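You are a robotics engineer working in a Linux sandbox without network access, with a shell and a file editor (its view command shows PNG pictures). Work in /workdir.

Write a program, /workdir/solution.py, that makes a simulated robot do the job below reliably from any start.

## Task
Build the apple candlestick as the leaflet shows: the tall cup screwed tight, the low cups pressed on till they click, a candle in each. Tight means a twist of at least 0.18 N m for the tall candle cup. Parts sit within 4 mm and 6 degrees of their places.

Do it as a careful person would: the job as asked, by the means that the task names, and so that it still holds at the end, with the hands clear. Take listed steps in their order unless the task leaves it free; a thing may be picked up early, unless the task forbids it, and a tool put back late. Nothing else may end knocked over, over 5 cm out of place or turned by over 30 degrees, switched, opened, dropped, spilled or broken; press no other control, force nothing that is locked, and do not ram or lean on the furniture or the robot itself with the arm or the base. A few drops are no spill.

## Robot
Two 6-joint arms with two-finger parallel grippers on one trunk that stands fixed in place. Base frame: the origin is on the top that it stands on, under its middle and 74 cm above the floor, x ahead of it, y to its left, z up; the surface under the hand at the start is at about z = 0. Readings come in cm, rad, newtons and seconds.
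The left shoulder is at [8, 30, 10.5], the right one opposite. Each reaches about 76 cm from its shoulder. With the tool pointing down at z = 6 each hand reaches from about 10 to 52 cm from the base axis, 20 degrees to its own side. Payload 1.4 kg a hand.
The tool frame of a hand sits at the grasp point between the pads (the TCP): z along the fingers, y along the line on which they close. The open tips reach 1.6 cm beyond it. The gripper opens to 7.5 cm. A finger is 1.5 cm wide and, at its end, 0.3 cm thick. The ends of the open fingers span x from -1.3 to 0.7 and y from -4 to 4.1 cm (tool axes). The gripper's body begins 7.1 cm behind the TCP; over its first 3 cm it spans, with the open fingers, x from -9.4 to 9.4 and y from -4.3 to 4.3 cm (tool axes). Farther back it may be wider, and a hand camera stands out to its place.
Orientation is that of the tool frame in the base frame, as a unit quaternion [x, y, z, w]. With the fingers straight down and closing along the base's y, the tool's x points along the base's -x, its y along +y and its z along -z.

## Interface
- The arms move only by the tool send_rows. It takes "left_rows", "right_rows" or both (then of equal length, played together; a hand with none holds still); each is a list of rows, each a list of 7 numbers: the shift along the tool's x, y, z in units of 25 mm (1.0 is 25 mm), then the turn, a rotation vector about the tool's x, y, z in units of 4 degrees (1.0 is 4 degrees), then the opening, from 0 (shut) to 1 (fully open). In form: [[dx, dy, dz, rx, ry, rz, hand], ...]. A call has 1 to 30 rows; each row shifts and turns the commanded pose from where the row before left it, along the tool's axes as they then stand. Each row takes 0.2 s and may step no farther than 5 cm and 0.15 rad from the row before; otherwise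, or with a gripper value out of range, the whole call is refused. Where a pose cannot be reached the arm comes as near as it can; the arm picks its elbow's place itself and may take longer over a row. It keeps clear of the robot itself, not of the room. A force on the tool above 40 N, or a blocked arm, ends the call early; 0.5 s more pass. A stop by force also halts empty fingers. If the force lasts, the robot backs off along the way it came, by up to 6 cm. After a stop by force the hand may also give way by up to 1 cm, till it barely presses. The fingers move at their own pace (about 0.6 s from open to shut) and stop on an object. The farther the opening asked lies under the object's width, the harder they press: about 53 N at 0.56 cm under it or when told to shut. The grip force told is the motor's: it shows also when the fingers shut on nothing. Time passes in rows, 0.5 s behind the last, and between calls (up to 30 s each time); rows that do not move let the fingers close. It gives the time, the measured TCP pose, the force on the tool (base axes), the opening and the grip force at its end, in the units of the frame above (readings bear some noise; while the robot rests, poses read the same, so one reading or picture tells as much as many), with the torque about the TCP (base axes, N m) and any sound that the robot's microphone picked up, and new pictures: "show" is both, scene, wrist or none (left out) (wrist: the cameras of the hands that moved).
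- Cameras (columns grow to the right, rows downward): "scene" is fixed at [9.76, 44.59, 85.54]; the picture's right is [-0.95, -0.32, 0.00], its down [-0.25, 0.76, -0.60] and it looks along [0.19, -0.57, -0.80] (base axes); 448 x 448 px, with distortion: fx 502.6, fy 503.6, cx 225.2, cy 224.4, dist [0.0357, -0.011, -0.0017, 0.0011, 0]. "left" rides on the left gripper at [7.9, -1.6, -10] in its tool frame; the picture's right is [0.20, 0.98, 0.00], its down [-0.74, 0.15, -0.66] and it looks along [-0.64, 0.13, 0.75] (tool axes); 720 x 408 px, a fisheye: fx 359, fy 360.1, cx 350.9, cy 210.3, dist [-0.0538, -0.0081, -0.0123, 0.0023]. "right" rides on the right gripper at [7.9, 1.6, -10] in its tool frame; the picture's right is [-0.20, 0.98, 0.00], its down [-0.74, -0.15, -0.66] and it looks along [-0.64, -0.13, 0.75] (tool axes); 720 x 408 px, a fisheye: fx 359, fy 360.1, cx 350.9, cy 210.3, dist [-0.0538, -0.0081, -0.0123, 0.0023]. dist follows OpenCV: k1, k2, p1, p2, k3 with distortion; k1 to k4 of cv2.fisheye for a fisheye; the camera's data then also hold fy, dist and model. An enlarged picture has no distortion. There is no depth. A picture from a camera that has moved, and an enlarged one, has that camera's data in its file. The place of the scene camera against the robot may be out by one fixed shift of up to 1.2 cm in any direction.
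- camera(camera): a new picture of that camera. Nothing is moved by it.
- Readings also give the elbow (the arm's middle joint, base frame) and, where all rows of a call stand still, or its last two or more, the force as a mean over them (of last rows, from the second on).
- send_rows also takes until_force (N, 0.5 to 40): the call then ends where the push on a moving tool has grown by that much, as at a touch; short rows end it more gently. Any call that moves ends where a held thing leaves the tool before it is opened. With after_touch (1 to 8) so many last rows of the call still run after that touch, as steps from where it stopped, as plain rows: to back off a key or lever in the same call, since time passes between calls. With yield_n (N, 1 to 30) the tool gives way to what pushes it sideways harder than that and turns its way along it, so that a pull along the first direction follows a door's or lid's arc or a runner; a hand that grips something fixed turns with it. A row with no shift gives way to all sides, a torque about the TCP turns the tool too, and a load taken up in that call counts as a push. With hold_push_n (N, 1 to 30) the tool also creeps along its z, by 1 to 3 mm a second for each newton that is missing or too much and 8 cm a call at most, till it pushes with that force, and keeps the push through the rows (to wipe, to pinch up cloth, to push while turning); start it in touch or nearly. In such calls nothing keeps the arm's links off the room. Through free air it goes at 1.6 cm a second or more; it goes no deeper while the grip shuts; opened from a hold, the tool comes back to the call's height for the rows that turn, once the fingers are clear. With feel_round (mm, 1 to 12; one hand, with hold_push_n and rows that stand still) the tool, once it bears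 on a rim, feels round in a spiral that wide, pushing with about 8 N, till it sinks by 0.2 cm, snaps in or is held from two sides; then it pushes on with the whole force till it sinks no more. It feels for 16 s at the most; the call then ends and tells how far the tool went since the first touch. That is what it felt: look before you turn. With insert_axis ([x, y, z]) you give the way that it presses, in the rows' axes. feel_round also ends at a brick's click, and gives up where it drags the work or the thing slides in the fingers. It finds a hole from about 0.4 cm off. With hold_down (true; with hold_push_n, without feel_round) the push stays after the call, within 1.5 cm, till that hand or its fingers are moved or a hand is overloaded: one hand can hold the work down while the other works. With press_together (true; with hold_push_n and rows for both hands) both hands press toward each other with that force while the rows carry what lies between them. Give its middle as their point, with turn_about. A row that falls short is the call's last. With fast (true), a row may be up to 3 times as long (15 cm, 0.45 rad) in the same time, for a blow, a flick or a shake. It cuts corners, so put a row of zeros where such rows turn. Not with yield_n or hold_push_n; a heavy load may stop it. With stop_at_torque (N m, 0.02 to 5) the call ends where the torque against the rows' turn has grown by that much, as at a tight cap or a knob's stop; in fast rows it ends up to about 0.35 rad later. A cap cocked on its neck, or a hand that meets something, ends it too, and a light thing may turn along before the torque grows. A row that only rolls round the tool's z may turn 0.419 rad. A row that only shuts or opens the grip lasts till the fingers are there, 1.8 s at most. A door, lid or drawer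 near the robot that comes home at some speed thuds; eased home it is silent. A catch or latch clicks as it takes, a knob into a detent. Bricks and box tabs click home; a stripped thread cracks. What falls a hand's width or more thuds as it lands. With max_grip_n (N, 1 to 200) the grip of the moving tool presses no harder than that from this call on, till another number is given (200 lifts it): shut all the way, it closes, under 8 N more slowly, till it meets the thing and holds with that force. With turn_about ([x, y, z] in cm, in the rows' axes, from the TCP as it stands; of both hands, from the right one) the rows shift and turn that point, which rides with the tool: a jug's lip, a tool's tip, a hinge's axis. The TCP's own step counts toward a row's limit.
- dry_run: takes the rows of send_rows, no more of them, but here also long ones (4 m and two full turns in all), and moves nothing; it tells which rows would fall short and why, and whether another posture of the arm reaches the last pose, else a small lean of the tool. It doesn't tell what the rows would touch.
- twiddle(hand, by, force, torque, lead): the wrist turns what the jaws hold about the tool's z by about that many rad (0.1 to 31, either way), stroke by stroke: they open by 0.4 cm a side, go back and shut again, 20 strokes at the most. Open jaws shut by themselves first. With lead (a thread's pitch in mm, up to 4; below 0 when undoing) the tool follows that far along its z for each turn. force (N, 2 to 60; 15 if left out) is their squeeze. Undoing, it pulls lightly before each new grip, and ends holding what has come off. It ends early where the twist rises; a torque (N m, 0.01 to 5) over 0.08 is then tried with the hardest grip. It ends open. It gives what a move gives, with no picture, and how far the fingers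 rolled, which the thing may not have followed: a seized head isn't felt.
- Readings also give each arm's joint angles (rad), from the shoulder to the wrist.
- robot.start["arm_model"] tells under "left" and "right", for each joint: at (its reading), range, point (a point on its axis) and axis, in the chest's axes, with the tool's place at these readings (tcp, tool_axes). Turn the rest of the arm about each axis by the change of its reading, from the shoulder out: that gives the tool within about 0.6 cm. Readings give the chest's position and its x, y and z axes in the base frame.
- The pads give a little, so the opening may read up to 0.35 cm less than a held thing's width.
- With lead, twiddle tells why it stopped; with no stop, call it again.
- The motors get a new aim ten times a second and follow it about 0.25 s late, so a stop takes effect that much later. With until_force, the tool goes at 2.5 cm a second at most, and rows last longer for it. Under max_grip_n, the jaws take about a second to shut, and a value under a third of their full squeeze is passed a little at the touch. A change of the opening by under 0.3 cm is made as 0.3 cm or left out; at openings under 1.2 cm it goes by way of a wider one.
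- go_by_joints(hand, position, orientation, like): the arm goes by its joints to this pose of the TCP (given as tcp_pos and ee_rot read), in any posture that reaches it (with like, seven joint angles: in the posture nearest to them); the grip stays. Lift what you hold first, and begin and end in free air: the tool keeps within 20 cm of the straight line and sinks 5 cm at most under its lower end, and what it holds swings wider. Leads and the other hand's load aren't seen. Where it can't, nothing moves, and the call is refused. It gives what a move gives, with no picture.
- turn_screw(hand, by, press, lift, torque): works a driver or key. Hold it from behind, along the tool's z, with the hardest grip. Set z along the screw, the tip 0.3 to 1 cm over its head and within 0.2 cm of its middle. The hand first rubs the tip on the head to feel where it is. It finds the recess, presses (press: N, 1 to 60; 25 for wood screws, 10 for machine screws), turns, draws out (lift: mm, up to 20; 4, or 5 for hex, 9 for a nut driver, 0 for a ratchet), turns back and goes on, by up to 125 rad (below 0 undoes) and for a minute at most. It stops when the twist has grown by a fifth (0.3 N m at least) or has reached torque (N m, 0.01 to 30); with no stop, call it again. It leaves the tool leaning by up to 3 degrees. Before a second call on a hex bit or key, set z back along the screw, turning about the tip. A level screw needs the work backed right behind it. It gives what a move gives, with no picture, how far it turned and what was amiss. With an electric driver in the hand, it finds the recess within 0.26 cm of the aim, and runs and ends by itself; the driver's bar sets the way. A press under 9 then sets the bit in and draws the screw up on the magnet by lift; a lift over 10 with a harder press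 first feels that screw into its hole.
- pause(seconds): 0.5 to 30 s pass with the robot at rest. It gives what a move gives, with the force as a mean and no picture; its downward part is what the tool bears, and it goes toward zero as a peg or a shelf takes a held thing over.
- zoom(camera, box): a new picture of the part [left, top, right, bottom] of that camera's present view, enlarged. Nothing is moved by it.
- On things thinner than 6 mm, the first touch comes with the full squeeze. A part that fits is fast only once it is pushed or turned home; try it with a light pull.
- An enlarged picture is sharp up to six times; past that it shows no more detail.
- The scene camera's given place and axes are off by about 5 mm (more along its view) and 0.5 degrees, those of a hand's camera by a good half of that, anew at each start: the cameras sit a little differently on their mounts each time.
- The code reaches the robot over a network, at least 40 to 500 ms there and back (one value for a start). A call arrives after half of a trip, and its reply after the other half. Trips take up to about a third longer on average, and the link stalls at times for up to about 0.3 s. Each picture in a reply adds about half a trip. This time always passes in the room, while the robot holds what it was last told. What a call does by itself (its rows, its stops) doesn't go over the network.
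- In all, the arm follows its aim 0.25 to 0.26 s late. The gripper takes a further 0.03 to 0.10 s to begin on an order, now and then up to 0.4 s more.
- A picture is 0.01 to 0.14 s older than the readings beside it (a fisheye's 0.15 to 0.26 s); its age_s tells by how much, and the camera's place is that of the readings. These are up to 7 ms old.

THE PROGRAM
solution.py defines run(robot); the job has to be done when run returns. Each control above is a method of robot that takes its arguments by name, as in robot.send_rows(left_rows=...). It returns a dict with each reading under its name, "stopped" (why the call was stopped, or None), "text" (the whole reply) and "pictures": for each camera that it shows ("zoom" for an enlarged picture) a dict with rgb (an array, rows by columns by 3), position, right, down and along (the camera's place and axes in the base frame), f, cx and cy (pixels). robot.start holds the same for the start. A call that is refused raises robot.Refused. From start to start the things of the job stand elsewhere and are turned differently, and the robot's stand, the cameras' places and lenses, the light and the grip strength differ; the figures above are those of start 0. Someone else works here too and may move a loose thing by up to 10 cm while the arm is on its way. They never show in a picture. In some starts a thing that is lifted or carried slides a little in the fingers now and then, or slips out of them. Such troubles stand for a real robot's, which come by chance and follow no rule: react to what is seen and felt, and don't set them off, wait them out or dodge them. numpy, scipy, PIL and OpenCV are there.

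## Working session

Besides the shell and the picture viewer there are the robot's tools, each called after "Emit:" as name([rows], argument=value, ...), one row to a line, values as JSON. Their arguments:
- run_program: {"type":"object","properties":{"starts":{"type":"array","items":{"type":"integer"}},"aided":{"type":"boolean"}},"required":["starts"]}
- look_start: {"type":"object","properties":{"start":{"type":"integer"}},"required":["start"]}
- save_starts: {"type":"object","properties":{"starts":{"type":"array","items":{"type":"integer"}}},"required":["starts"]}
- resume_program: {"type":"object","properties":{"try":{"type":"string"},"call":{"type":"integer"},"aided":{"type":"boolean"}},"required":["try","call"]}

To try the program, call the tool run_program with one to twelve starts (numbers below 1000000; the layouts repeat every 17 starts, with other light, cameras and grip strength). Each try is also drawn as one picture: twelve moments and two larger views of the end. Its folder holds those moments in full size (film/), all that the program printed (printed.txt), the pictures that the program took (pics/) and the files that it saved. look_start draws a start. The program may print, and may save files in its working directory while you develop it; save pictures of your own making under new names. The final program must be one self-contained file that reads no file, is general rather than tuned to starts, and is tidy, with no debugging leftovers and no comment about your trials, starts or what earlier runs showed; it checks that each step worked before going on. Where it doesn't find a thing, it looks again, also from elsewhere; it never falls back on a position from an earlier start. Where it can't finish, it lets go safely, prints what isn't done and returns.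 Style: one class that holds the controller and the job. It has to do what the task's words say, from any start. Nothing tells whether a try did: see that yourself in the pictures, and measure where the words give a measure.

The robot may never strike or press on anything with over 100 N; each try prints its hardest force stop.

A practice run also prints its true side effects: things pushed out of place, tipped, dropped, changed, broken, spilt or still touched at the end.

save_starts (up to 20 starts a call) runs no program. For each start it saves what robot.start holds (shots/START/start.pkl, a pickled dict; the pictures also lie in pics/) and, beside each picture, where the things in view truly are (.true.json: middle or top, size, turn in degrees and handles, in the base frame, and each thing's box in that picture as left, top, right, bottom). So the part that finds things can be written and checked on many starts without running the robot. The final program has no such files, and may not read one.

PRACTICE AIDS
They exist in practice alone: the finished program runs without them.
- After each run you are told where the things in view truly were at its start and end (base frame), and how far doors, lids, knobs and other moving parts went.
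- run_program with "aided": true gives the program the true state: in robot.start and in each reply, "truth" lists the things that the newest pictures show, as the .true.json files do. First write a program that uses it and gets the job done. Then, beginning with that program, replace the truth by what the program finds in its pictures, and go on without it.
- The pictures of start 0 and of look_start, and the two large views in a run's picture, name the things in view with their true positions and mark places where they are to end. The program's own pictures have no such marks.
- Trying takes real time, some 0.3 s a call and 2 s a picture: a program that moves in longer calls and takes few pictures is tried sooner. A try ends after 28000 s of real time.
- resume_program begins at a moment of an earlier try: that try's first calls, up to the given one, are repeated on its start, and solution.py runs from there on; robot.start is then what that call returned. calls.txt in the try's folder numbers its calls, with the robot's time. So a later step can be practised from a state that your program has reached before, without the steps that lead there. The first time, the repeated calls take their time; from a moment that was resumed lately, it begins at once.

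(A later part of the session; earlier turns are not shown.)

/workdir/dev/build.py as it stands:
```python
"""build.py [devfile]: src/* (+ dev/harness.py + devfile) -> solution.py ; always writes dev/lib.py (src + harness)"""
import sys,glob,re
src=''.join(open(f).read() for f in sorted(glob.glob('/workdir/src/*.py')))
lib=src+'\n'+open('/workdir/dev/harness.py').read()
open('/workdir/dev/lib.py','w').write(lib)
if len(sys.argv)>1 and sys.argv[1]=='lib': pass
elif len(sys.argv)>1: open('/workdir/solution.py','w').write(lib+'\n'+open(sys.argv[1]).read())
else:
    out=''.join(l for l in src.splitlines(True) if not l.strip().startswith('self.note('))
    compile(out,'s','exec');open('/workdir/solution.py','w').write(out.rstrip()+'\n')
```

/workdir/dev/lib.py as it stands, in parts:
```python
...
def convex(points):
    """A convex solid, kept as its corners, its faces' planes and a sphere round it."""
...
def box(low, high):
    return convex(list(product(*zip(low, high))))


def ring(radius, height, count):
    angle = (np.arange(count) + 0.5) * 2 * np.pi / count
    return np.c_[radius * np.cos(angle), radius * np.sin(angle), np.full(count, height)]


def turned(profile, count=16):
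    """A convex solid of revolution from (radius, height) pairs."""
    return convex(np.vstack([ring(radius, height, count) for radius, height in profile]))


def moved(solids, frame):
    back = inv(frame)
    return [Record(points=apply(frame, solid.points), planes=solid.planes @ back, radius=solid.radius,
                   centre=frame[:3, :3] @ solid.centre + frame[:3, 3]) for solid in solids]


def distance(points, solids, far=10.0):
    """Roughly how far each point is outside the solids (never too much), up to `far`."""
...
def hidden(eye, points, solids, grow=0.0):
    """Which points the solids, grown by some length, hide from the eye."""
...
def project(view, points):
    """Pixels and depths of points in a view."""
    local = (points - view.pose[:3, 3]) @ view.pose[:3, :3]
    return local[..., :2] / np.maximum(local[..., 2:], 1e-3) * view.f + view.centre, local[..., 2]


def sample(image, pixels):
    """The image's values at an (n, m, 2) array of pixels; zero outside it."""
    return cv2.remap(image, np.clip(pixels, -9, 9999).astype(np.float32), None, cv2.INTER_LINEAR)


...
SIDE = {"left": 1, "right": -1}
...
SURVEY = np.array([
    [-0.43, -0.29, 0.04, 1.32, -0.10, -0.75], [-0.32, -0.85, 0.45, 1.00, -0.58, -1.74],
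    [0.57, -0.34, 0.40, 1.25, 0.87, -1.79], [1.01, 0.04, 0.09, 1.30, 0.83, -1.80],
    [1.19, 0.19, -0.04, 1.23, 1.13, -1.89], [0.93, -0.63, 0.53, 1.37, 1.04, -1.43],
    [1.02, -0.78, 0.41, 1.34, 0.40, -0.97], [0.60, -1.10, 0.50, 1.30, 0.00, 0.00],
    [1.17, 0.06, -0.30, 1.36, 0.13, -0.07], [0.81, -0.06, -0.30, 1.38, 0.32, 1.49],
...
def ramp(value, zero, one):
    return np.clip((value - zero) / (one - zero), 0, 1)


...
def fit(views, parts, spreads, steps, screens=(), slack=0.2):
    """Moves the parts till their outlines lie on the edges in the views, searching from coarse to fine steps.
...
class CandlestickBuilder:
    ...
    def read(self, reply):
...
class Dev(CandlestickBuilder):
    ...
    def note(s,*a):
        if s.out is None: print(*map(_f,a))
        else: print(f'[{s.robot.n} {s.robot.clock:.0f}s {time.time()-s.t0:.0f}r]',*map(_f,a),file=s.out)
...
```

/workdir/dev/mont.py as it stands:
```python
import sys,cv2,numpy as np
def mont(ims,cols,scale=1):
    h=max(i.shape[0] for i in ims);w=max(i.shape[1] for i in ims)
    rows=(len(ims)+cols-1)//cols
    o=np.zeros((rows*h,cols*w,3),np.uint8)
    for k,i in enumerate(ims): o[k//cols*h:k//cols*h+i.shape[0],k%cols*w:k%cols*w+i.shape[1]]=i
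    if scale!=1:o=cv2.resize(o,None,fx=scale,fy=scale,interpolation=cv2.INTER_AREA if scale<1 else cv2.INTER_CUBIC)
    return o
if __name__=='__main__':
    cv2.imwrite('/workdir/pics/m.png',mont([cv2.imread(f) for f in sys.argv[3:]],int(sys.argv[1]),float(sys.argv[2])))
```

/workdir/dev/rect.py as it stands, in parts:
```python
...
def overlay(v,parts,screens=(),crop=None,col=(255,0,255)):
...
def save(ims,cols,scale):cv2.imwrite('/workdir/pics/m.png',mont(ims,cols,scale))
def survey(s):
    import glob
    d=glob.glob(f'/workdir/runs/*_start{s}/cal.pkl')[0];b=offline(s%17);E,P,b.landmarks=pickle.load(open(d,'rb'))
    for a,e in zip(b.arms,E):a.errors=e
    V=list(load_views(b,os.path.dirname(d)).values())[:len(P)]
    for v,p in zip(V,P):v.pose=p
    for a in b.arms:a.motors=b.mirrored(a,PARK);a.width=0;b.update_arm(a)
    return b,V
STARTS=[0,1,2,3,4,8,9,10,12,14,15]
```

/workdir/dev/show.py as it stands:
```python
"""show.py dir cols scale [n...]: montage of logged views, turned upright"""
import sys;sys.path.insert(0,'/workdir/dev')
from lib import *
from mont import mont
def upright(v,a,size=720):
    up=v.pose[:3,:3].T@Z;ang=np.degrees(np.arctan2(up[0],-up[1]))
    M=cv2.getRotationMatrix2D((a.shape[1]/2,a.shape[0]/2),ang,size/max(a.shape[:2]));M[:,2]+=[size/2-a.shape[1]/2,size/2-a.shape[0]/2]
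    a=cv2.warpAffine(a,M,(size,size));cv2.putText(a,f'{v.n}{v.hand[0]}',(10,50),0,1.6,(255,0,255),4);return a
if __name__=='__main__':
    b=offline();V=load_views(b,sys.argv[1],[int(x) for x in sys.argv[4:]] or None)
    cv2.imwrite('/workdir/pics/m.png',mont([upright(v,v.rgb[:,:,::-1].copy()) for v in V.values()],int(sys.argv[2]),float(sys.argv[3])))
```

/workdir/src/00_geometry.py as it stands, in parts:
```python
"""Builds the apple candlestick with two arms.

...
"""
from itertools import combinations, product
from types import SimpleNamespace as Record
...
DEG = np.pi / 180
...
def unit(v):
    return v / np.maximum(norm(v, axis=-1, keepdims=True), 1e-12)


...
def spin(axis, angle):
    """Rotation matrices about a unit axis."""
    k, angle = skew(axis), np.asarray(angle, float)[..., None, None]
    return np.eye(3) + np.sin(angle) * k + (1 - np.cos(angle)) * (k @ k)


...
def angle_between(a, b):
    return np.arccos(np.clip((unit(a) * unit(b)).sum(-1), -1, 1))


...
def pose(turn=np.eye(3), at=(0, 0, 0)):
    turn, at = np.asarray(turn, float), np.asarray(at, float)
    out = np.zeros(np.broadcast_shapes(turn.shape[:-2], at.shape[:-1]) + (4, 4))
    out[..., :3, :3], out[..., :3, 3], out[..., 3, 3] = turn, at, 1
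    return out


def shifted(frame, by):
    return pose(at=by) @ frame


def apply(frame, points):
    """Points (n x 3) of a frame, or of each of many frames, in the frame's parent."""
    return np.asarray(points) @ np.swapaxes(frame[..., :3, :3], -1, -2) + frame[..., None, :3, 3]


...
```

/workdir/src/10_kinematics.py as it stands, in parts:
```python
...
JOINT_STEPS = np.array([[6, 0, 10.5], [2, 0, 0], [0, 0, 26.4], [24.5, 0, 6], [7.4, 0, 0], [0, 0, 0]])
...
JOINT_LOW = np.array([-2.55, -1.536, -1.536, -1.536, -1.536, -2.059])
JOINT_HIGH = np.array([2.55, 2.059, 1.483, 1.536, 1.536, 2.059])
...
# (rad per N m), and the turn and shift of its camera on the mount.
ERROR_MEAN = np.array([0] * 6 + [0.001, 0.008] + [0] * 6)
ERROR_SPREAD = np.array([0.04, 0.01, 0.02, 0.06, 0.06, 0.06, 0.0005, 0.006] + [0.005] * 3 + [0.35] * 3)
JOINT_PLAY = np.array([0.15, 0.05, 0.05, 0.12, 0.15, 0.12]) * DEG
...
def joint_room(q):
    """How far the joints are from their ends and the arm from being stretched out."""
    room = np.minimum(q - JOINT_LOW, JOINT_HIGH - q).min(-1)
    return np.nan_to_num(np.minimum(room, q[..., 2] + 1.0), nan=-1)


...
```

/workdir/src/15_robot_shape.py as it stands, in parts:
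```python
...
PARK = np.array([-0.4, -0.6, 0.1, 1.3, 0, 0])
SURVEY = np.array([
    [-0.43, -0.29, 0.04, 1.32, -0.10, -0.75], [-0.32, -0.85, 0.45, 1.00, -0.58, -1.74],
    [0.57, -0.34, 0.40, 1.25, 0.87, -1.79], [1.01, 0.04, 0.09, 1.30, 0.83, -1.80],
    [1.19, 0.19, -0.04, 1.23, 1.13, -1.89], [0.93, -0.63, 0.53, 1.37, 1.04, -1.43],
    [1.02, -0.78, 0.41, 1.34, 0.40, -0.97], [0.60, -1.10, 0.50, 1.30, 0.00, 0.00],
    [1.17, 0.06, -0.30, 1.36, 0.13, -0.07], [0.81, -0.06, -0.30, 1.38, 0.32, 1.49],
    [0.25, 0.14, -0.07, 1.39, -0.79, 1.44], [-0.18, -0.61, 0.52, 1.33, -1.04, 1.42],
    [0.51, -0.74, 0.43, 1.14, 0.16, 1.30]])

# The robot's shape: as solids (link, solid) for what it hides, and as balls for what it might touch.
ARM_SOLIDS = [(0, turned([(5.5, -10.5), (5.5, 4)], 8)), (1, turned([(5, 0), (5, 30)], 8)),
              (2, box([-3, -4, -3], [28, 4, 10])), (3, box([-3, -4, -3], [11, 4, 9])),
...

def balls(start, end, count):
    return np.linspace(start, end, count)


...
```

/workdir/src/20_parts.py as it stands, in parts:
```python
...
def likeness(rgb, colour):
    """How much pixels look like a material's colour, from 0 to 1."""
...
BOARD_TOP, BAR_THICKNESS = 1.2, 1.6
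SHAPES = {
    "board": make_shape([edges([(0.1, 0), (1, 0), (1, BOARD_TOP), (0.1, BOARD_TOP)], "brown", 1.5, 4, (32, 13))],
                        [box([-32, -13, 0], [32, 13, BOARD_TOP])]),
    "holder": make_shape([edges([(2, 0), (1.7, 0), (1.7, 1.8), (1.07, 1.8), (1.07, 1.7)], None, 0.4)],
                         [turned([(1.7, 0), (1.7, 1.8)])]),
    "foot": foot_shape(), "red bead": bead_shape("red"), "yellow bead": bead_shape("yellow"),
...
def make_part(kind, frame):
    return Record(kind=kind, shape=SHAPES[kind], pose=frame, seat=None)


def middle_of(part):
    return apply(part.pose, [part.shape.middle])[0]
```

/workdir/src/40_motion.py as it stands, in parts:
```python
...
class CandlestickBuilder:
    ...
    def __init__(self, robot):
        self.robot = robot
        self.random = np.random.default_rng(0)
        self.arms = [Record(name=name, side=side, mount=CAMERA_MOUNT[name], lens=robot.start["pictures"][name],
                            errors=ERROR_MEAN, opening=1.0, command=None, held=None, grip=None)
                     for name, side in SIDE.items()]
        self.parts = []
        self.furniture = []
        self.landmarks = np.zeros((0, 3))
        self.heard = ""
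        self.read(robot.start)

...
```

View /workdir/pics/m.png

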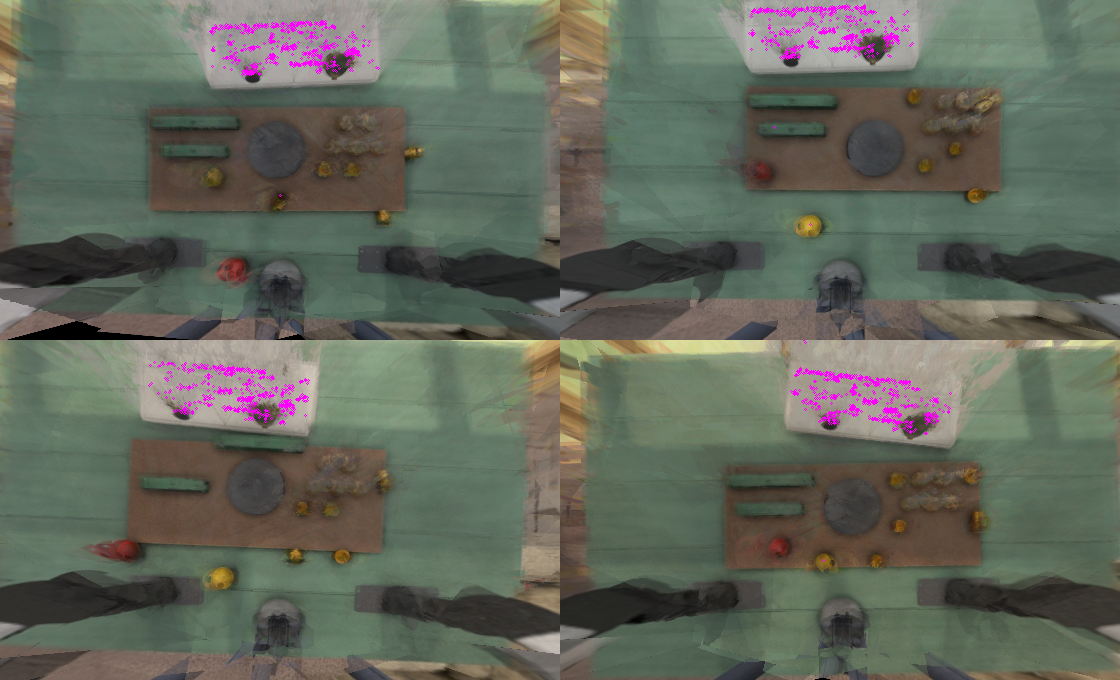

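```bash
cd /workdir; python3 - <<'E'
s=open('src/15_robot_shape.py').read()
a=s.index('SURVEY =');b=s.index('\n# The robot')
s=s[:a]+'''SURVEY = np.array([
    [-0.43, -0.29, 0.04, 1.32, -0.10, -0.75], [-0.32, -0.85, 0.45, 1.00, -0.58, -1.74],
    [0.57, -0.34, 0.40, 1.25, 0.87, -1.79], [1.01, 0.04, 0.09, 1.30, 0.83, -1.80],
    [1.19, 0.19, -0.04, 1.23, 1.13, -1.89], [0.93, -0.63, 0.53, 1.37, 1.04, -1.43],
    [1.02, -0.78, 0.41, 1.34, 0.40, -0.97], [1.17, 0.06, -0.30, 1.36, 0.13, -0.07],
    [0.81, -0.06, -0.30, 1.38, 0.32, 1.49], [0.25, 0.14, -0.07, 1.39, -0.79, 1.44],
    [-0.18, -0.61, 0.52, 1.33, -1.04, 1.42], [0.51, -0.74, 0.43, 1.14, 0.16, 1.30]])
'''+s[b:]
open('src/15_robot_shape.py','w').write(s)
s=open('src/10_kinematics.py').read()
s=s.replace('[0.001, 0.008]','[0.0015, 0.002]').replace('0.0005, 0.006]','0.0005, 0.004]')
s=s.replace('''    """How far the joints are from their ends and the arm from being stretched out."""
    room = np.minimum(q - JOINT_LOW, JOINT_HIGH - q).min(-1)
    return np.nan_to_num(np.minimum(room, q[..., 2] + 1.0), nan=-1)''','''    """How far the joints are from their ends, and the arm from being stretched out or drawn in over its base."""
    room = np.minimum(q - JOINT_LOW, JOINT_HIGH - q).min(-1)
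    pitches = np.cumsum(q[..., 1:4], -1)
    wrist_out = JOINT_STEPS[1, 0] + np.cos(pitches) @ JOINT_STEPS[2:5, 0] + np.sin(pitches) @ JOINT_STEPS[2:5, 2]
    return np.nan_to_num(np.minimum.reduce([room, q[..., 2] + 1.0, (wrist_out - 6.5) / 30]), nan=-1)''')
open('src/10_kinematics.py','w').write(s)
E
cat > src/30_search.py <<'E'
# ---------------------------------------------------------------- where to search for parts

CELL = 0.25
GRID = np.stack(np.meshgrid(np.arange(-8, 66, CELL), np.arange(-64, 64, CELL), indexing="ij"), -1)
ALL_TURNS = np.array([spin(Z, 2 * np.pi * k / count) @ spin(Y, tilt * DEG)
                      for tilt, count in [(0, 1), (30, 6), (58, 10), (80, 12), (105, 12), (130, 9), (155, 5), (180, 1)]
                      for k in range(count)])


def colour_votes(views):
    """A function that tells, over the table at some height, what share of the views see a colour there."""
    layers = []
    for view in views:
        rows, columns = view.valid.shape
        pixels = np.stack(np.meshgrid(np.arange(4, columns, 8), np.arange(4, rows, 8)), -1)
        rays = np.c_[(pixels.reshape(-1, 2) - view.centre) / view.f, np.ones(pixels.size // 2)]
        clear = ~hidden(view.pose[:3, 3], apply(view.pose, 80 * rays), view.robot).reshape(pixels.shape[:2])
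        layers.append(cv2.resize(clear.astype(np.uint8), (columns, rows)) & view.valid)

    @lru_cache(3)
    def colours_at(height):
        points = np.dstack([GRID, np.full(GRID.shape[:2], height)])
        return [sample(np.dstack([view.rgb, clear]), project(view, points)[0]) for view, clear in zip(views, layers)]

    @lru_cache(None)
    def votes(colour, height):
        seen = colours_at(height)
        total = sum(likeness(layer[..., :3], colour) * layer[..., 3] for layer in seen)
        return np.pad(total / (sum(layer[..., 3] for layer in seen) + 0.7), 160).astype(np.float32)

    def at_offset(colour, offset):
        row, column = np.round(offset[:2] / CELL).astype(int) + 160
        return votes(colour, round(offset[2] / 0.4) * 0.4)[row:row + GRID.shape[0], column:column + GRID.shape[1]]

    return at_offset


def signs_of(kind):
    """The ways a part may rest (turn, count of headings), and colours that show at and not at its points."""
    shape, upright = SHAPES[kind], np.eye(3)
    if kind == "board":
        inside, outside = ([[x, y, BOARD_TOP] for x, y in product((-32 - gap, -10, 10, 32 + gap), (-13 - gap, 0, 13 + gap))
                            if y or abs(x) > 10] for gap in (-1.5, 2))
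        return [(upright, 180)], [("brown", inside)], outside
    if kind == "foot":
        return [(upright, 1)], [("iron", ring(6.2, 0.9, 12)), ("iron", ring(3.5, 1.8, 6))], ring(8, 0, 12)
    if kind == "candle":
        return ([(upright, 1), (spin(Y, np.pi / 2), 36)], [("wax", [z * Z]) for z in (2.6, 5, 8.4)],
                np.vstack([ring(2.3, z, 2) for z in (3, 5, 8.4)] + [12.5 * Z]))
    if "bar" in kind:
        body = np.linspace(*shape.pegs * 0.8, 4)
        return ([(upright, 180), (spin(X, np.pi / 2), 180)],
                [("green", body)] + [("yellow", [peg + 0.6 * Z]) for peg in shape.pegs], [])
    core = ring(0.6 * shape.radius - 0.3, shape.middle[2], 6) if "bead" in kind else ring(0.7, shape.middle[2], 4)
    return [(upright, 1)], [(shape.colour, core)], []


def likely_poses(kind, votes, count):
    """The poses at which the colours speak most for a part of that kind."""
    rests, present, absent = signs_of(kind)
    shape, tried = SHAPES[kind], []
    best, which = np.zeros(GRID.shape[:2]), np.zeros(GRID.shape[:2], int)
    for (rest, headings), level in product(rests, (0,) if kind == "board" else (0, BOARD_TOP)):
        for turn in spin(Z, np.arange(headings) * 2 * np.pi / headings) @ rest:
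            low = (shape.corners @ turn[2]).min() + (0.85 if kind == "tall cup" else 0)
            frame = pose(turn, [*-(turn @ shape.middle)[:2], level - low])
            score = 1.0
            for colour, points in present:
                score = score * sum(votes(colour, point) for point in apply(frame, points)) / len(points)
            if len(absent):
                score = score * (1 - sum(votes(shape.colour, point) for point in apply(frame, absent)) / len(absent)) ** 2
            which[score > best] = len(tried)
            best = np.maximum(best, score)
            tried.append(frame)
    found = []
    while len(found) < count and best.max() > 0.02:
        cell = np.unravel_index(best.argmax(), best.shape)
        found.append(shifted(tried[which[cell]], [*GRID[cell], 0]))
        best[norm(GRID - GRID[cell], axis=-1) < 2.8] = 0
    return found


def turned_about_middle(part, turn):
    return make_part(part.kind, pose(turn, middle_of(part) - turn @ part.shape.middle))


E
sed -i 's/^from itertools import/from functools import lru_cache\nfrom itertools import/' src/00_geometry.py
cat > src/55_finding.py <<'E'

    # ------------------------------------------------------------ finding the parts

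    def solids_of(self, ignore=()):
        """The known parts as solids."""
        return [solid for part in self.parts if part.pose is not None and not any(part is each for each in ignore)
                for solid in moved(part.shape.solids, part.pose)]

    def best_views(self, part, views, count):
        """Those views that show the part large, unhidden and from different sides."""
        points = apply(part.pose, part.shape.skin[::len(part.shape.skin) // 8])
        screens, middle = self.solids_of([part]), middle_of(part)
        offsets = np.array([view.pose[:3, 3] - middle for view in views])
        worth = np.array([view.f * ((sample(view.valid, project(view, points[None])[0])[0] > 0)
                                    & ~hidden(view.pose[:3, 3], points + 0.5 * Z, view.robot + screens)).mean() ** 2
                          for view in views]) / norm(offsets, axis=1)
        chosen = []
        while len(chosen) < count and worth.max() > 0:
            chosen.append(worth.argmax())
            worth *= np.minimum(0.3 + angle_between(offsets, offsets[chosen[-1]]), 1)
            worth[chosen] = 0
        return [views[k] for k in chosen]

    def best_fit(self, starts, views, ignore=()):
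        """Fits a part from each of many starting poses, narrowing down to the best."""
        screens = self.solids_of(ignore)
        for steps, keep, shown in (([0.25, 0.16], 6, views[:4]), ([0.16, 0.1, 0.06, 0.04], 1, views)):
            for part in starts:
                level = 0.01 if part.kind in ("board", "foot") else 0.4
                fit(shown, [part], [[1, 1, 1, level, level, 0.4]], steps, screens, slack=0.1)
            starts = sorted(starts, key=lambda part: -part.score)[:keep]
        return starts[0]

    def search(self, kinds, views, votes, count):
        """The best fits for parts of these kinds, which share a colour, where no known part is."""
        found = []
        for frame in likely_poses(kinds[0], votes, count + 9):
            guess = make_part(kinds[0], frame)
            if len(found) > count + 2 or any(part.pose is not None and part.shape.colour == guess.shape.colour and
                                             norm(middle_of(part) - middle_of(guess)) < 2.6 for part in self.parts):
                continue
            shown = self.best_views(guess, views, 7)
            if len(shown) < 2:
                continue
            if "cup" in guess.kind or "bead" in guess.kind:
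                starts = [make_part(kind, pose(turn, middle_of(guess) - turn @ SHAPES[kind].middle))
                          for kind in kinds for turn in ALL_TURNS]
            elif guess.kind == "foot":
                starts = [turned_about_middle(guess, turn) for turn in spin(Z, np.arange(0, 90, 15) * DEG)]
            else:
                starts = [guess]
            found.append(self.best_fit(starts, shown))
        self.note("search", [(p.kind, middle_of(p), p.score) for p in found])
        return sorted(found, key=lambda part: -part.score)

    def find_missing(self, views):
        """Gives a pose to each part that has none and shows in the views."""
        votes = colour_votes(views)
        for family in SEARCH_ORDER:
            missing = [part for part in self.parts if part.kind in family and part.pose is None]
            kinds = [kind for kind in family if any(part.kind == kind for part in missing)]
            for found in self.search(kinds, views, votes, len(missing)) if missing else []:
                taken = any(part.pose is not None and part.kind in family
                            and norm(middle_of(part) - middle_of(found)) < 2.4 for part in self.parts)
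                vacant = [part for part in missing if part.kind == found.kind and part.pose is None]
                if vacant and not taken and found.score > 0.3:
                    vacant[0].pose, vacant[0].score = found.pose, found.score

    def leaflet_solid(self):
        """The room that the leaflet takes up, from the landmarks on its face."""
        marks = self.landmarks
        marks = marks[(marks[:, 2] > 3.5) & (marks[:, 2] < 28) & (marks[:, 0] > 35) & (marks[:, 0] < 80)]
        face = np.zeros(len(marks), bool)
        for a, b, c in marks[self.random.integers(len(marks), size=(200, 3))] if len(marks) else []:
            normal = unit(np.cross(b - a, c - a))
            if 0.2 < abs(normal[2]) < 0.8:
                face = max(face, abs((marks - a) @ normal) < 0.4, key=np.sum)
        if face.sum() < 30:
            return []
        centre = marks[face].mean(0)
        normal = np.linalg.svd(marks[face] - centre, full_matrices=False)[2][2]
        across = unit(np.cross(Z, normal))
        rising = np.cross(normal, across) / np.cross(normal, across)[2]
        low, high = np.percentile((marks[face] - centre) @ across, [0.5, 99.5])
        corners = np.array([centre + side * across + (height - centre[2]) * rising
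                            for side in (min(high - 41.5, low - 1), max(low + 41.5, high + 1)) for height in (-1, 27)])
        return [convex(np.vstack([corners, corners * [1, 1, 0]]))]

E
cat >> src/20_parts.py <<'E'


KIT = ["board", "foot", "red bead", "long bar", "yellow bead", "short bar", "tall cup"] + ["low cup"] * 4 + ["candle"] * 5
SEARCH_ORDER = [["board"], ["foot"], ["candle"], ["red bead"], ["low cup", "tall cup", "yellow bead"],
                ["long bar"], ["short bar"]]
E
python3 dev/build.py lib; cat > dev/f3.py <<'E'
from rect import *
import json
for s in [int(x) for x in sys.argv[1:]] or STARTS:
    b,V=survey(s);b.parts=[make_part(k,None) for k in KIT];t=time.time();log=[];b.note=lambda *a:log.append(a)
    b.find_missing(V);th=json.load(open(f'/workdir/shots/{s}/pics/000_scene.true.json'))['things']
    nm=lambda n:n.replace('apple ','').replace('candle arm','bar').replace('candle cup','cup').replace('short candle','candle').replace('candlestick ','').replace('work ','')
    P=[p for p in b.parts if p.pose is not None and p.kind!='board'];M=np.array([middle_of(p) for p in P])
    T=[min([x for x in th if nm(x['name'])==p.kind] or [dict(centre=m,tilt=-1)],key=lambda x:norm(x['centre']-m)) for p,m in zip(P,M)];C=np.array([x['centre'] for x in T])
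    ok=norm(C-M,axis=1)<3;A=cv2.estimateAffinePartial2D(M[ok,:2].copy(),C[ok,:2].copy(),ransacReprojThreshold=.5)[0];M[:,:2]=M[:,:2]@A[:,:2].T+A[:,2];e=norm(C-M,axis=1)
    print(s,f'{time.time()-t:.0f}s med {np.median(e):.2f} z {np.median((M-C)[:,2]):.2f} missing',[p.kind for p in b.parts if p.pose is None],'sc',np.array([p.score for p in b.parts if p.pose is not None]))
    print('    rejected',[(k,round(float(c),2)) for l in log for k,m,c in l[1] if c>.3 and not any(p.pose is not None and norm(middle_of(p)-m)<2.4 for p in b.parts)])
    for p,x,d in zip(P,T,e):
        tl=angle_between(p.pose[:3,2],Z)/DEG
        if d>.4 or abs(tl-x['tilt'])>6:print('    BAD',p.kind,middle_of(p),x['centre'],round(d,2),round(tl),x['tilt'],round(p.score,2))
    pickle.dump([(p.kind,p.pose) for p in b.parts],open(f'/workdir/dev/parts{s}.pkl','wb'))
E
python3 dev/f3.py 2 15
```

```text
2 57s med 0.27 z -0.25 missing ['low cup'] sc [0.64 0.62 0.44 0.53 0.57 0.53 0.6  0.56 0.55 0.49 0.56 0.49 0.43 0.43 0.41]
    rejected [('board', 0.3), ('board', 0.42), ('board', 0.41), ('candle', 0.36), ('candle', 0.38), ('candle', 0.4), ('tall cup', 0.53)]
    BAD red bead [ 3.39 10.73  2.84] [3.3, 10.9, 2.6] 0.25 128 37 0.44
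    BAD long bar [39.12 21.02  2.09] [38.5, 22.2, 2.5] 0.41 2 0 0.53
    BAD tall cup [ 27.53 -10.55   1.98] [19.9, 1.1, 2.9] 13.39 2 75 0.6
    BAD candle [49.45 12.73  0.58] [39.6, -14.5, 6.2] 30.8 87 0 0.43
    BAD candle [ 50.5  -18.82   0.93] [39.8, -19.9, 6.2] 12.76 88 0 0.43
    BAD candle [ 50.57 -13.69   0.47] [39.6, -14.5, 6.2] 12.99 89 0 0.41
15 52s med 0.19 z -0.17 missing [] sc [0.61 0.62 0.56 0.48 0.65 0.45 0.57 0.61 0.6  0.55 0.47 0.41 0.41 0.39 0.38 0.37]
    rejected [('board', 0.57), ('board', 0.45), ('board', 0.42), ('candle', 0.35), ('candle', 0.37)]
    BAD red bead [18.58 14.87  3.61] [18.4, 14.9, 3.5] 0.11 99 0 0.56
    BAD short bar [27.65 17.1   2.3 ] [27.5, 17.0, 2.5] 0.2 6 0 0.45
    BAD candle [47.32 -2.23  0.57] [34.5, -19.7, 6.2] 21.88 91 0 0.41
    BAD candle [ 44.71 -23.43   0.88] [34.5, -25.2, 6.2] 11.03 91 0 0.41
    BAD candle [ 45.95 -12.1    0.93] [34.5, -19.7, 6.2] 14.13 89 0 0.39
    BAD candle [47.72  0.94  0.54] [34.5, -19.7, 6.2] 24.67 91 0 0.38
    BAD candle [ 45.84 -15.     0.7 ] [34.5, -19.7, 6.2] 12.86 90 0 0.37
```

```bash
cd /workdir; python3 - <<'E'
s=open('src/30_search.py').read()
s=s.replace('def likely_poses(kind, votes, count):\n    """The poses at which the colours speak most for a part of that kind."""','def likely_poses(kind, votes, free, count):\n    """The poses, on the free cells, at which the colours speak most for a part of that kind."""')
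s=s.replace('''    found = []
    while len(found) < count and best.max() > 0.02:''','''    found, best = [], best * free
    least = max(0.02, 0.15 * best.max())
    while len(found) < count and best.max() > least:''')
open('src/30_search.py','w').write(s)
s=open('src/55_finding.py').read()
a=s.index('    def best_fit');b=s.index('            shown = self.best_views(guess')
s=s[:a]+'''    def best_fit(self, starts, views, ignore=()):
        """Fits a resting part from each of many poses, narrowing down to the best that neither floats nor sinks."""
        screens = self.solids_of(ignore)
        for steps, keep, shown in (([0.25, 0.16], 6, views[:3]), ([0.16, 0.1, 0.06, 0.04], 1, views)):
            for part in starts:
                level = 0.01 if part.kind in ("board", "foot") else 0.4
                fit(shown, [part], [[1, 1, 1, level, level, 0.4]], steps, screens, slack=0.1)
                gap = distance(apply(part.pose, part.shape.skin), screens + self.furniture).min()
                part.score *= ramp(abs(gap), 2.5, 0.6)
            starts = sorted(starts, key=lambda part: -part.score)[:keep]
        return starts[0]

    def search(self, kinds, views, votes, count):
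        """The best fits for parts of these kinds, which share a colour, where no known part is."""
        free = distance(np.dstack([GRID, np.full(GRID.shape[:2], 2.0)]), self.furniture, far=2.0) > 1.5
        for part in self.parts:
            if part.pose is not None and part.shape.colour == SHAPES[kinds[0]].colour:
                free &= norm(GRID - middle_of(part)[:2], axis=-1) > 2.8
        found = []
        for frame in likely_poses(kinds[0], votes, free, count + 2):
            guess = make_part(kinds[0], frame)
'''+s[b:]
open('src/55_finding.py','w').write(s)
s=open('src/15_robot_shape.py').read()
s=s.replace('''

def balls(''','''STAND = ([box([-40, -90, -9], [100, 90, 0])] + moved([turned([(6.3, 0), (6.3, 12), (8, 60)])], pose(at=[-1, 0, 0]))
         + [box([2.3, 30 * side - 10.5, 0], [9.7, 30 * side + 10.5, 2]) for side in SIDE.values()])


def balls(''')
open('src/15_robot_shape.py','w').write(s)
E
sed -i 's/self.furniture = \[\]/self.furniture = list(STAND)/' src/40_motion.py
sed -i 's/    b.find_missing(V);/    b.furniture+=b.leaflet_solid();b.find_missing(V);/' dev/f3.py
python3 dev/build.py lib; export OMP_NUM_THREADS=1 OPENBLAS_NUM_THREADS=1; python3 -m cProfile -s tottime dev/f3.py 2 | head -24 | cut -c1-170 & python3 - <<'E'
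import sys,glob,json;sys.path.insert(0,'dev')
from rect import *
for s in STARTS:
    E,P,L=pickle.load(open(f'runs/011_start{s}/cal.pkl','rb'));L=L[(abs(L[:,2])<.8)&(L[:,0]>5)&(L[:,0]<60)&(abs(L[:,1])<55)]
    A=np.c_[np.ones(len(L)),L[:,0]-30,L[:,1]];w=np.ones(len(L))
    for k in range(20):c=np.linalg.lstsq(A*w[:,None],L[:,2]*w)[0];w=1/(1+((A@c-L[:,2])/.15)**2)**.5
    print(s,len(L),c*[1,57,57],[e[13].round(2) for e in E])
E
wait
```

```text
0 2 [0.   1.68 0.37] [np.float64(-0.52), np.float64(0.08)]
1 6 [-33.81  79.21  -9.31] [np.float64(-0.18), np.float64(-0.88)]
2 5 [ 3.53 -9.16 -0.2 ] [np.float64(0.13), np.float64(-0.26)]
3 5 [-7.23 18.51  0.4 ] [np.float64(-0.29), np.float64(0.3)]
4 15 [ 0.05  0.82 -0.24] [np.float64(0.21), np.float64(-0.41)]
8 5 [ 0.27  0.28 -0.56] [np.float64(-0.51), np.float64(-0.36)]
9 8 [-1.    3.5   0.63] [np.float64(0.19), np.float64(-0.64)]
10 6 [-4.18 10.86  0.94] [np.float64(-0.34), np.float64(0.3)]
12 3 [-42.84 127.7    2.49] [np.float64(0.36), np.float64(-0.02)]
14 1 [ 0.    0.45 -0.14] [np.float64(-0.58), np.float64(-0.31)]
15 4 [ 1.3  -2.29  0.32] [np.float64(-0.3), np.float64(-0.88)]
2 44s med 0.14 z -0.09 missing [] sc [0.63 0.62 0.43 0.53 0.56 0.53 0.53 0.6  0.57 0.55 0.5  0.6  0.58 0.57 0.56 0.49]
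    rejected [('board', 0.3), ('board', 0.42)]
    BAD red bead [ 3.39 10.75  2.91] [3.3, 10.9, 2.6] 0.32 127 37 0.43
    BAD long bar [39.12 21.02  2.09] [38.5, 22.2, 2.5] 0.41 2 0 0.53
         12808926 function calls (12792255 primitive calls) in 44.782 seconds

   Ordered by: internal time

   ncalls  tottime  percall  cumtime  percall filename:lineno(function)
   545737    5.708    0.000    5.708    0.000 {method 'reduce' of 'numpy.ufunc' objects}
    12068    4.687    0.000   25.854    0.002 lib.py:448(edge_evidence)
     1646    4.515    0.003   33.230    0.020 lib.py:480(fit)
    37010    3.533    0.000    6.272    0.000 lib.py:127(hidden)
      736    3.505    0.005    3.514    0.005 _shape_base_impl.py:676(dstack)
    25618    3.277    0.000    3.277    0.000 lib.py:153(project)
    61822    2.058    0.000    2.058    0.000 {remap}
    12068    1.943    0.000   12.111    0.001 lib.py:428(visible_outline)
   184707    0.745    0.000    0.745    0.000 {method 'astype' of 'numpy.ndarray' objects}
   172278    0.712    0.000    0.712    0.000 _methods.py:98(_clip)
   129666    0.659    0.000    2.907    0.000 _linalg.py:2623(norm)
        7    0.611    0.087    9.376    1.339 lib.py:582(likely_poses)
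    12068    0.534    0.000    0.701    0.000 _function_base_impl.py:994(gradient)
5042/4986    0.533    0.000    8.608    0.002 {built-in method builtins.sum}
    28330    0.501    0.000    1.550    0.000 numeric.py:1556(cross)
```

```bash
cd /workdir
export OMP_NUM_THREADS=1 OPENBLAS_NUM_THREADS=1; python3 dev/f3.py 0 1 3 4 8 > /tmp/a.txt 2>&1 & python3 dev/f3.py 9 10 12 14 15 > /tmp/b.txt 2>&1; wait; cat /tmp/a.txt /tmp/b.txt | sed "s/('board', [0-9.]*),\? \?//g" | grep -v 'rejected \[\]'
```

```text
0 39s med 0.13 z -0.02 missing [] sc [0.56 0.64 0.52 0.54 0.6  0.52 0.59 0.65 0.63 0.6  0.6  0.57 0.57 0.52 0.51 0.46]
    rejected [('candle', 0.4), ('candle', 0.3)]
    BAD red bead [26.21 28.63  3.52] [26.5, 28.7, 3.5] 0.08 90 0 0.52
    BAD yellow bead [22.54  7.17  3.92] [23.3, 7.4, 3.5] 0.43 113 0 0.6
    BAD candle [-6.22 27.09  1.14] [38.5, -17.0, 6.2] 62.19 91 0 0.52
    BAD candle [-6.31 24.27  1.09] [38.5, -17.0, 6.2] 60.28 88 0 0.51
    BAD candle [ -8.03 -31.51   0.51] [38.5, -28.2, 6.2] 45.06 88 2 0.46
1 35s med 0.27 z -0.26 missing [] sc [0.53 0.63 0.43 0.55 0.61 0.49 0.48 0.6  0.58 0.55 0.55 0.58 0.48 0.47 0.4  0.4 ]
    BAD red bead [26.88 24.61  3.35] [27.8, 24.4, 3.5] 0.15 86 0 0.43
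    BAD long bar [43.67 17.33  2.02] [44.5, 17.0, 2.5] 0.48 1 0 0.55
    BAD candle [-6.65 28.31  1.03] [38.5, -17.0, 6.2] 63.54 88 0 0.48
    BAD candle [-6.54 31.18  1.19] [38.5, -17.0, 6.2] 65.51 89 0 0.47
    BAD candle [ -6.35 -25.38   0.81] [38.5, -28.0, 6.2] 44.74 92 0 0.4
    BAD candle [-6.36 23.2   1.36] [38.5, -17.0, 6.2] 59.79 91 0 0.4
3 35s med 0.17 z -0.14 missing ['tall cup'] sc [0.53 0.61 0.47 0.53 0.67 0.5  0.56 0.52 0.51 0.49 0.56 0.51 0.5  0.47 0.41]
    rejected [('candle', 0.3)]
    BAD red bead [29.44 27.62  3.56] [30.0, 27.3, 3.5] 0.17 108 0 0.47
    BAD candle [-6.98 35.47  0.97] [38.5, -12.0, 6.2] 64.63 89 0 0.51
    BAD candle [-6.95 32.52  1.04] [38.5, -12.0, 6.2] 62.5 91 0 0.5
    BAD candle [-7.19 44.64  0.62] [38.5, -12.0, 6.2] 71.67 89 0 0.41
4 33s med 0.33 z -0.33 missing [] sc [0.45 0.6  0.38 0.46 0.59 0.48 0.48 0.55 0.55 0.54 0.53 0.62 0.52 0.52 0.5  0.49]
    BAD foot [38.2   4.11  8.67] [37.8, 3.4, 9.1] 0.44 1 0 0.6
    BAD red bead [23.53 35.32  3.32] [24.2, 34.7, 3.5] 0.26 111 0 0.38
    BAD long bar [43.68 24.39  2.  ] [44.0, 23.5, 2.5] 0.51 2 0 0.46
    BAD short bar [36.66 24.08  2.09] [37.0, 23.3, 2.5] 0.41 1 0 0.48
    BAD tall cup [ 28.04 -29.87   2.03] [26.9, -30.3, 2.4] 0.4 56 56 0.48
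    BAD candle [ 45.69 -17.77   5.7 ] [44.6, -18.7, 6.2] 0.52 1 0 0.5
8 36s med 0.33 z -0.33 missing [] sc [0.56 0.64 0.49 0.56 0.61 0.51 0.6  0.62 0.62 0.61 0.6  0.65 0.63 0.62 0.53 0.35]
    BAD foot [38.37 -2.67  8.64] [38.0, -3.0, 9.1] 0.46 1 0 0.64
    BAD red bead [24.63 19.71  3.3 ] [25.0, 19.5, 3.5] 0.21 92 0 0.49
    BAD long bar [44.37 17.62  1.8 ] [44.5, 17.0, 2.5] 0.7 2 0 0.56
    BAD short bar [37.36 17.47  1.99] [37.5, 17.0, 2.5] 0.51 1 0 0.51
    BAD candle [ 45.21 -19.34   5.77] [44.5, -19.7, 6.2] 0.43 1 0 0.53
    BAD candle [-6.46 20.24  0.57] [38.5, -17.0, 6.2] 58.54 90 0 0.35
9 38s med 0.30 z -0.29 missing ['tall cup'] sc [0.53 0.65 0.47 0.58 0.64 0.54 0.62 0.6  0.57 0.51 0.59 0.56 0.48 0.41 0.4 ]
    BAD red bead [27.2  19.26  3.45] [27.2, 19.4, 3.5] 0.06 113 0 0.47
    BAD long bar [44.36 11.69  2.08] [44.5, 12.0, 2.5] 0.42 1 0 0.58
    BAD yellow bead [13.93  7.43  2.29] [14.0, 7.5, 2.3] 0.09 110 180 0.64
    BAD low cup [ 45.48 -18.21   2.48] [45.8, -17.8, 2.9] 0.42 1 0 0.51
    BAD candle [ 43.87 -30.6    5.83] [44.5, -30.2, 6.2] 0.41 5 0 0.48
    BAD candle [-5.84 23.24  1.15] [38.5, -22.0, 6.2] 63.42 89 0 0.41
    BAD candle [-6.04 26.09  0.85] [38.5, -22.0, 6.2] 65.65 92 0 0.4
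10 34s med 0.27 z -0.27 missing [] sc [0.58 0.63 0.52 0.48 0.74 0.47 0.57 0.58 0.55 0.51 0.51 0.6  0.57 0.52 0.5  0.4 ]
    rejected [('candle', 0.36), ('candle', 0.35)]
    BAD tall cup [ 43.86 -26.61   2.39] [42.0, -28.1, 2.9] 0.52 74 75 0.57
    BAD candle [-6.17 30.77  1.28] [38.7, -11.3, 6.2] 61.07 87 0 0.5
    BAD candle [ 38.03 -66.7    0.16] [38.9, -22.3, 6.2] 45.97 91 0 0.4
12 36s med 0.14 z -0.12 missing ['candle'] sc [0.67 0.65 0.52 0.53 0.69 0.47 0.57 0.62 0.62 0.6  0.58 0.58 0.56 0.54 0.47]
    BAD red bead [26.34 27.    3.45] [26.6, 27.4, 3.5] 0.05 92 0 0.52
14 32s med 0.20 z -0.18 missing ['candle'] sc [0.61 0.62 0.41 0.51 0.71 0.5  0.6  0.61 0.6  0.56 0.49 0.59 0.55 0.54 0.46]
    BAD red bead [17.46 37.75  2.38] [16.0, 37.9, 2.6] 0.28 121 40 0.41
    BAD candle [ 13.84 -63.4    0.33] [33.5, -18.0, 6.2] 48.26 89 0 0.46
15 37s med 0.16 z -0.00 missing ['low cup', 'candle', 'candle', 'candle', 'candle', 'candle'] sc [0.61 0.62 0.55 0.48 0.65 0.45 0.57 0.61 0.6  0.55]
    BAD red bead [18.58 14.89  3.7 ] [18.4, 14.9, 3.5] 0.2 99 0 0.55
    BAD short bar [27.65 17.1   2.3 ] [27.5, 17.0, 2.5] 0.2 6 0 0.45
```

```bash
cd /workdir; python3 - <<'E'
import sys,glob,json;sys.path.insert(0,'dev')
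from rect import *
ims=[]
for s,c in ((15,[30,-22,5]),(3,[42,-18,5])):
    b,V=survey(s)
    for v in b.best_views(make_part('candle',pose(at=np.array(c)-4*Z)),V,4):
        ims.append(overlay(v,[],crop=(np.array(c,float),12)))
    th=json.load(open(f'/workdir/shots/{s}/pics/000_scene.true.json'))['things'];C=np.array([t['centre'] for t in th if t['name']=='short candle'])
    x=np.vstack([sample(v.rgb,project(v,C[None])[0])[0] for v in V]).astype(float);x=x[x.sum(1)>0]+4
    print(np.percentile(np.c_[x[:,0],x[:,1:]/x[:,:1]],[10,30,50,70,90],axis=0).T)
save(ims,4,.45)
E
```

```text
[[ 67.5  102.   125.   150.   170.8 ]
 [  0.89   0.9    0.92   0.94   0.99]
 [  0.72   0.74   0.75   0.8    0.96]]
[[ 82.1  106.   127.   153.7  184.  ]
 [  0.82   0.9    0.92   0.96   1.12]
 [  0.65   0.74   0.78   0.84   1.  ]]
```

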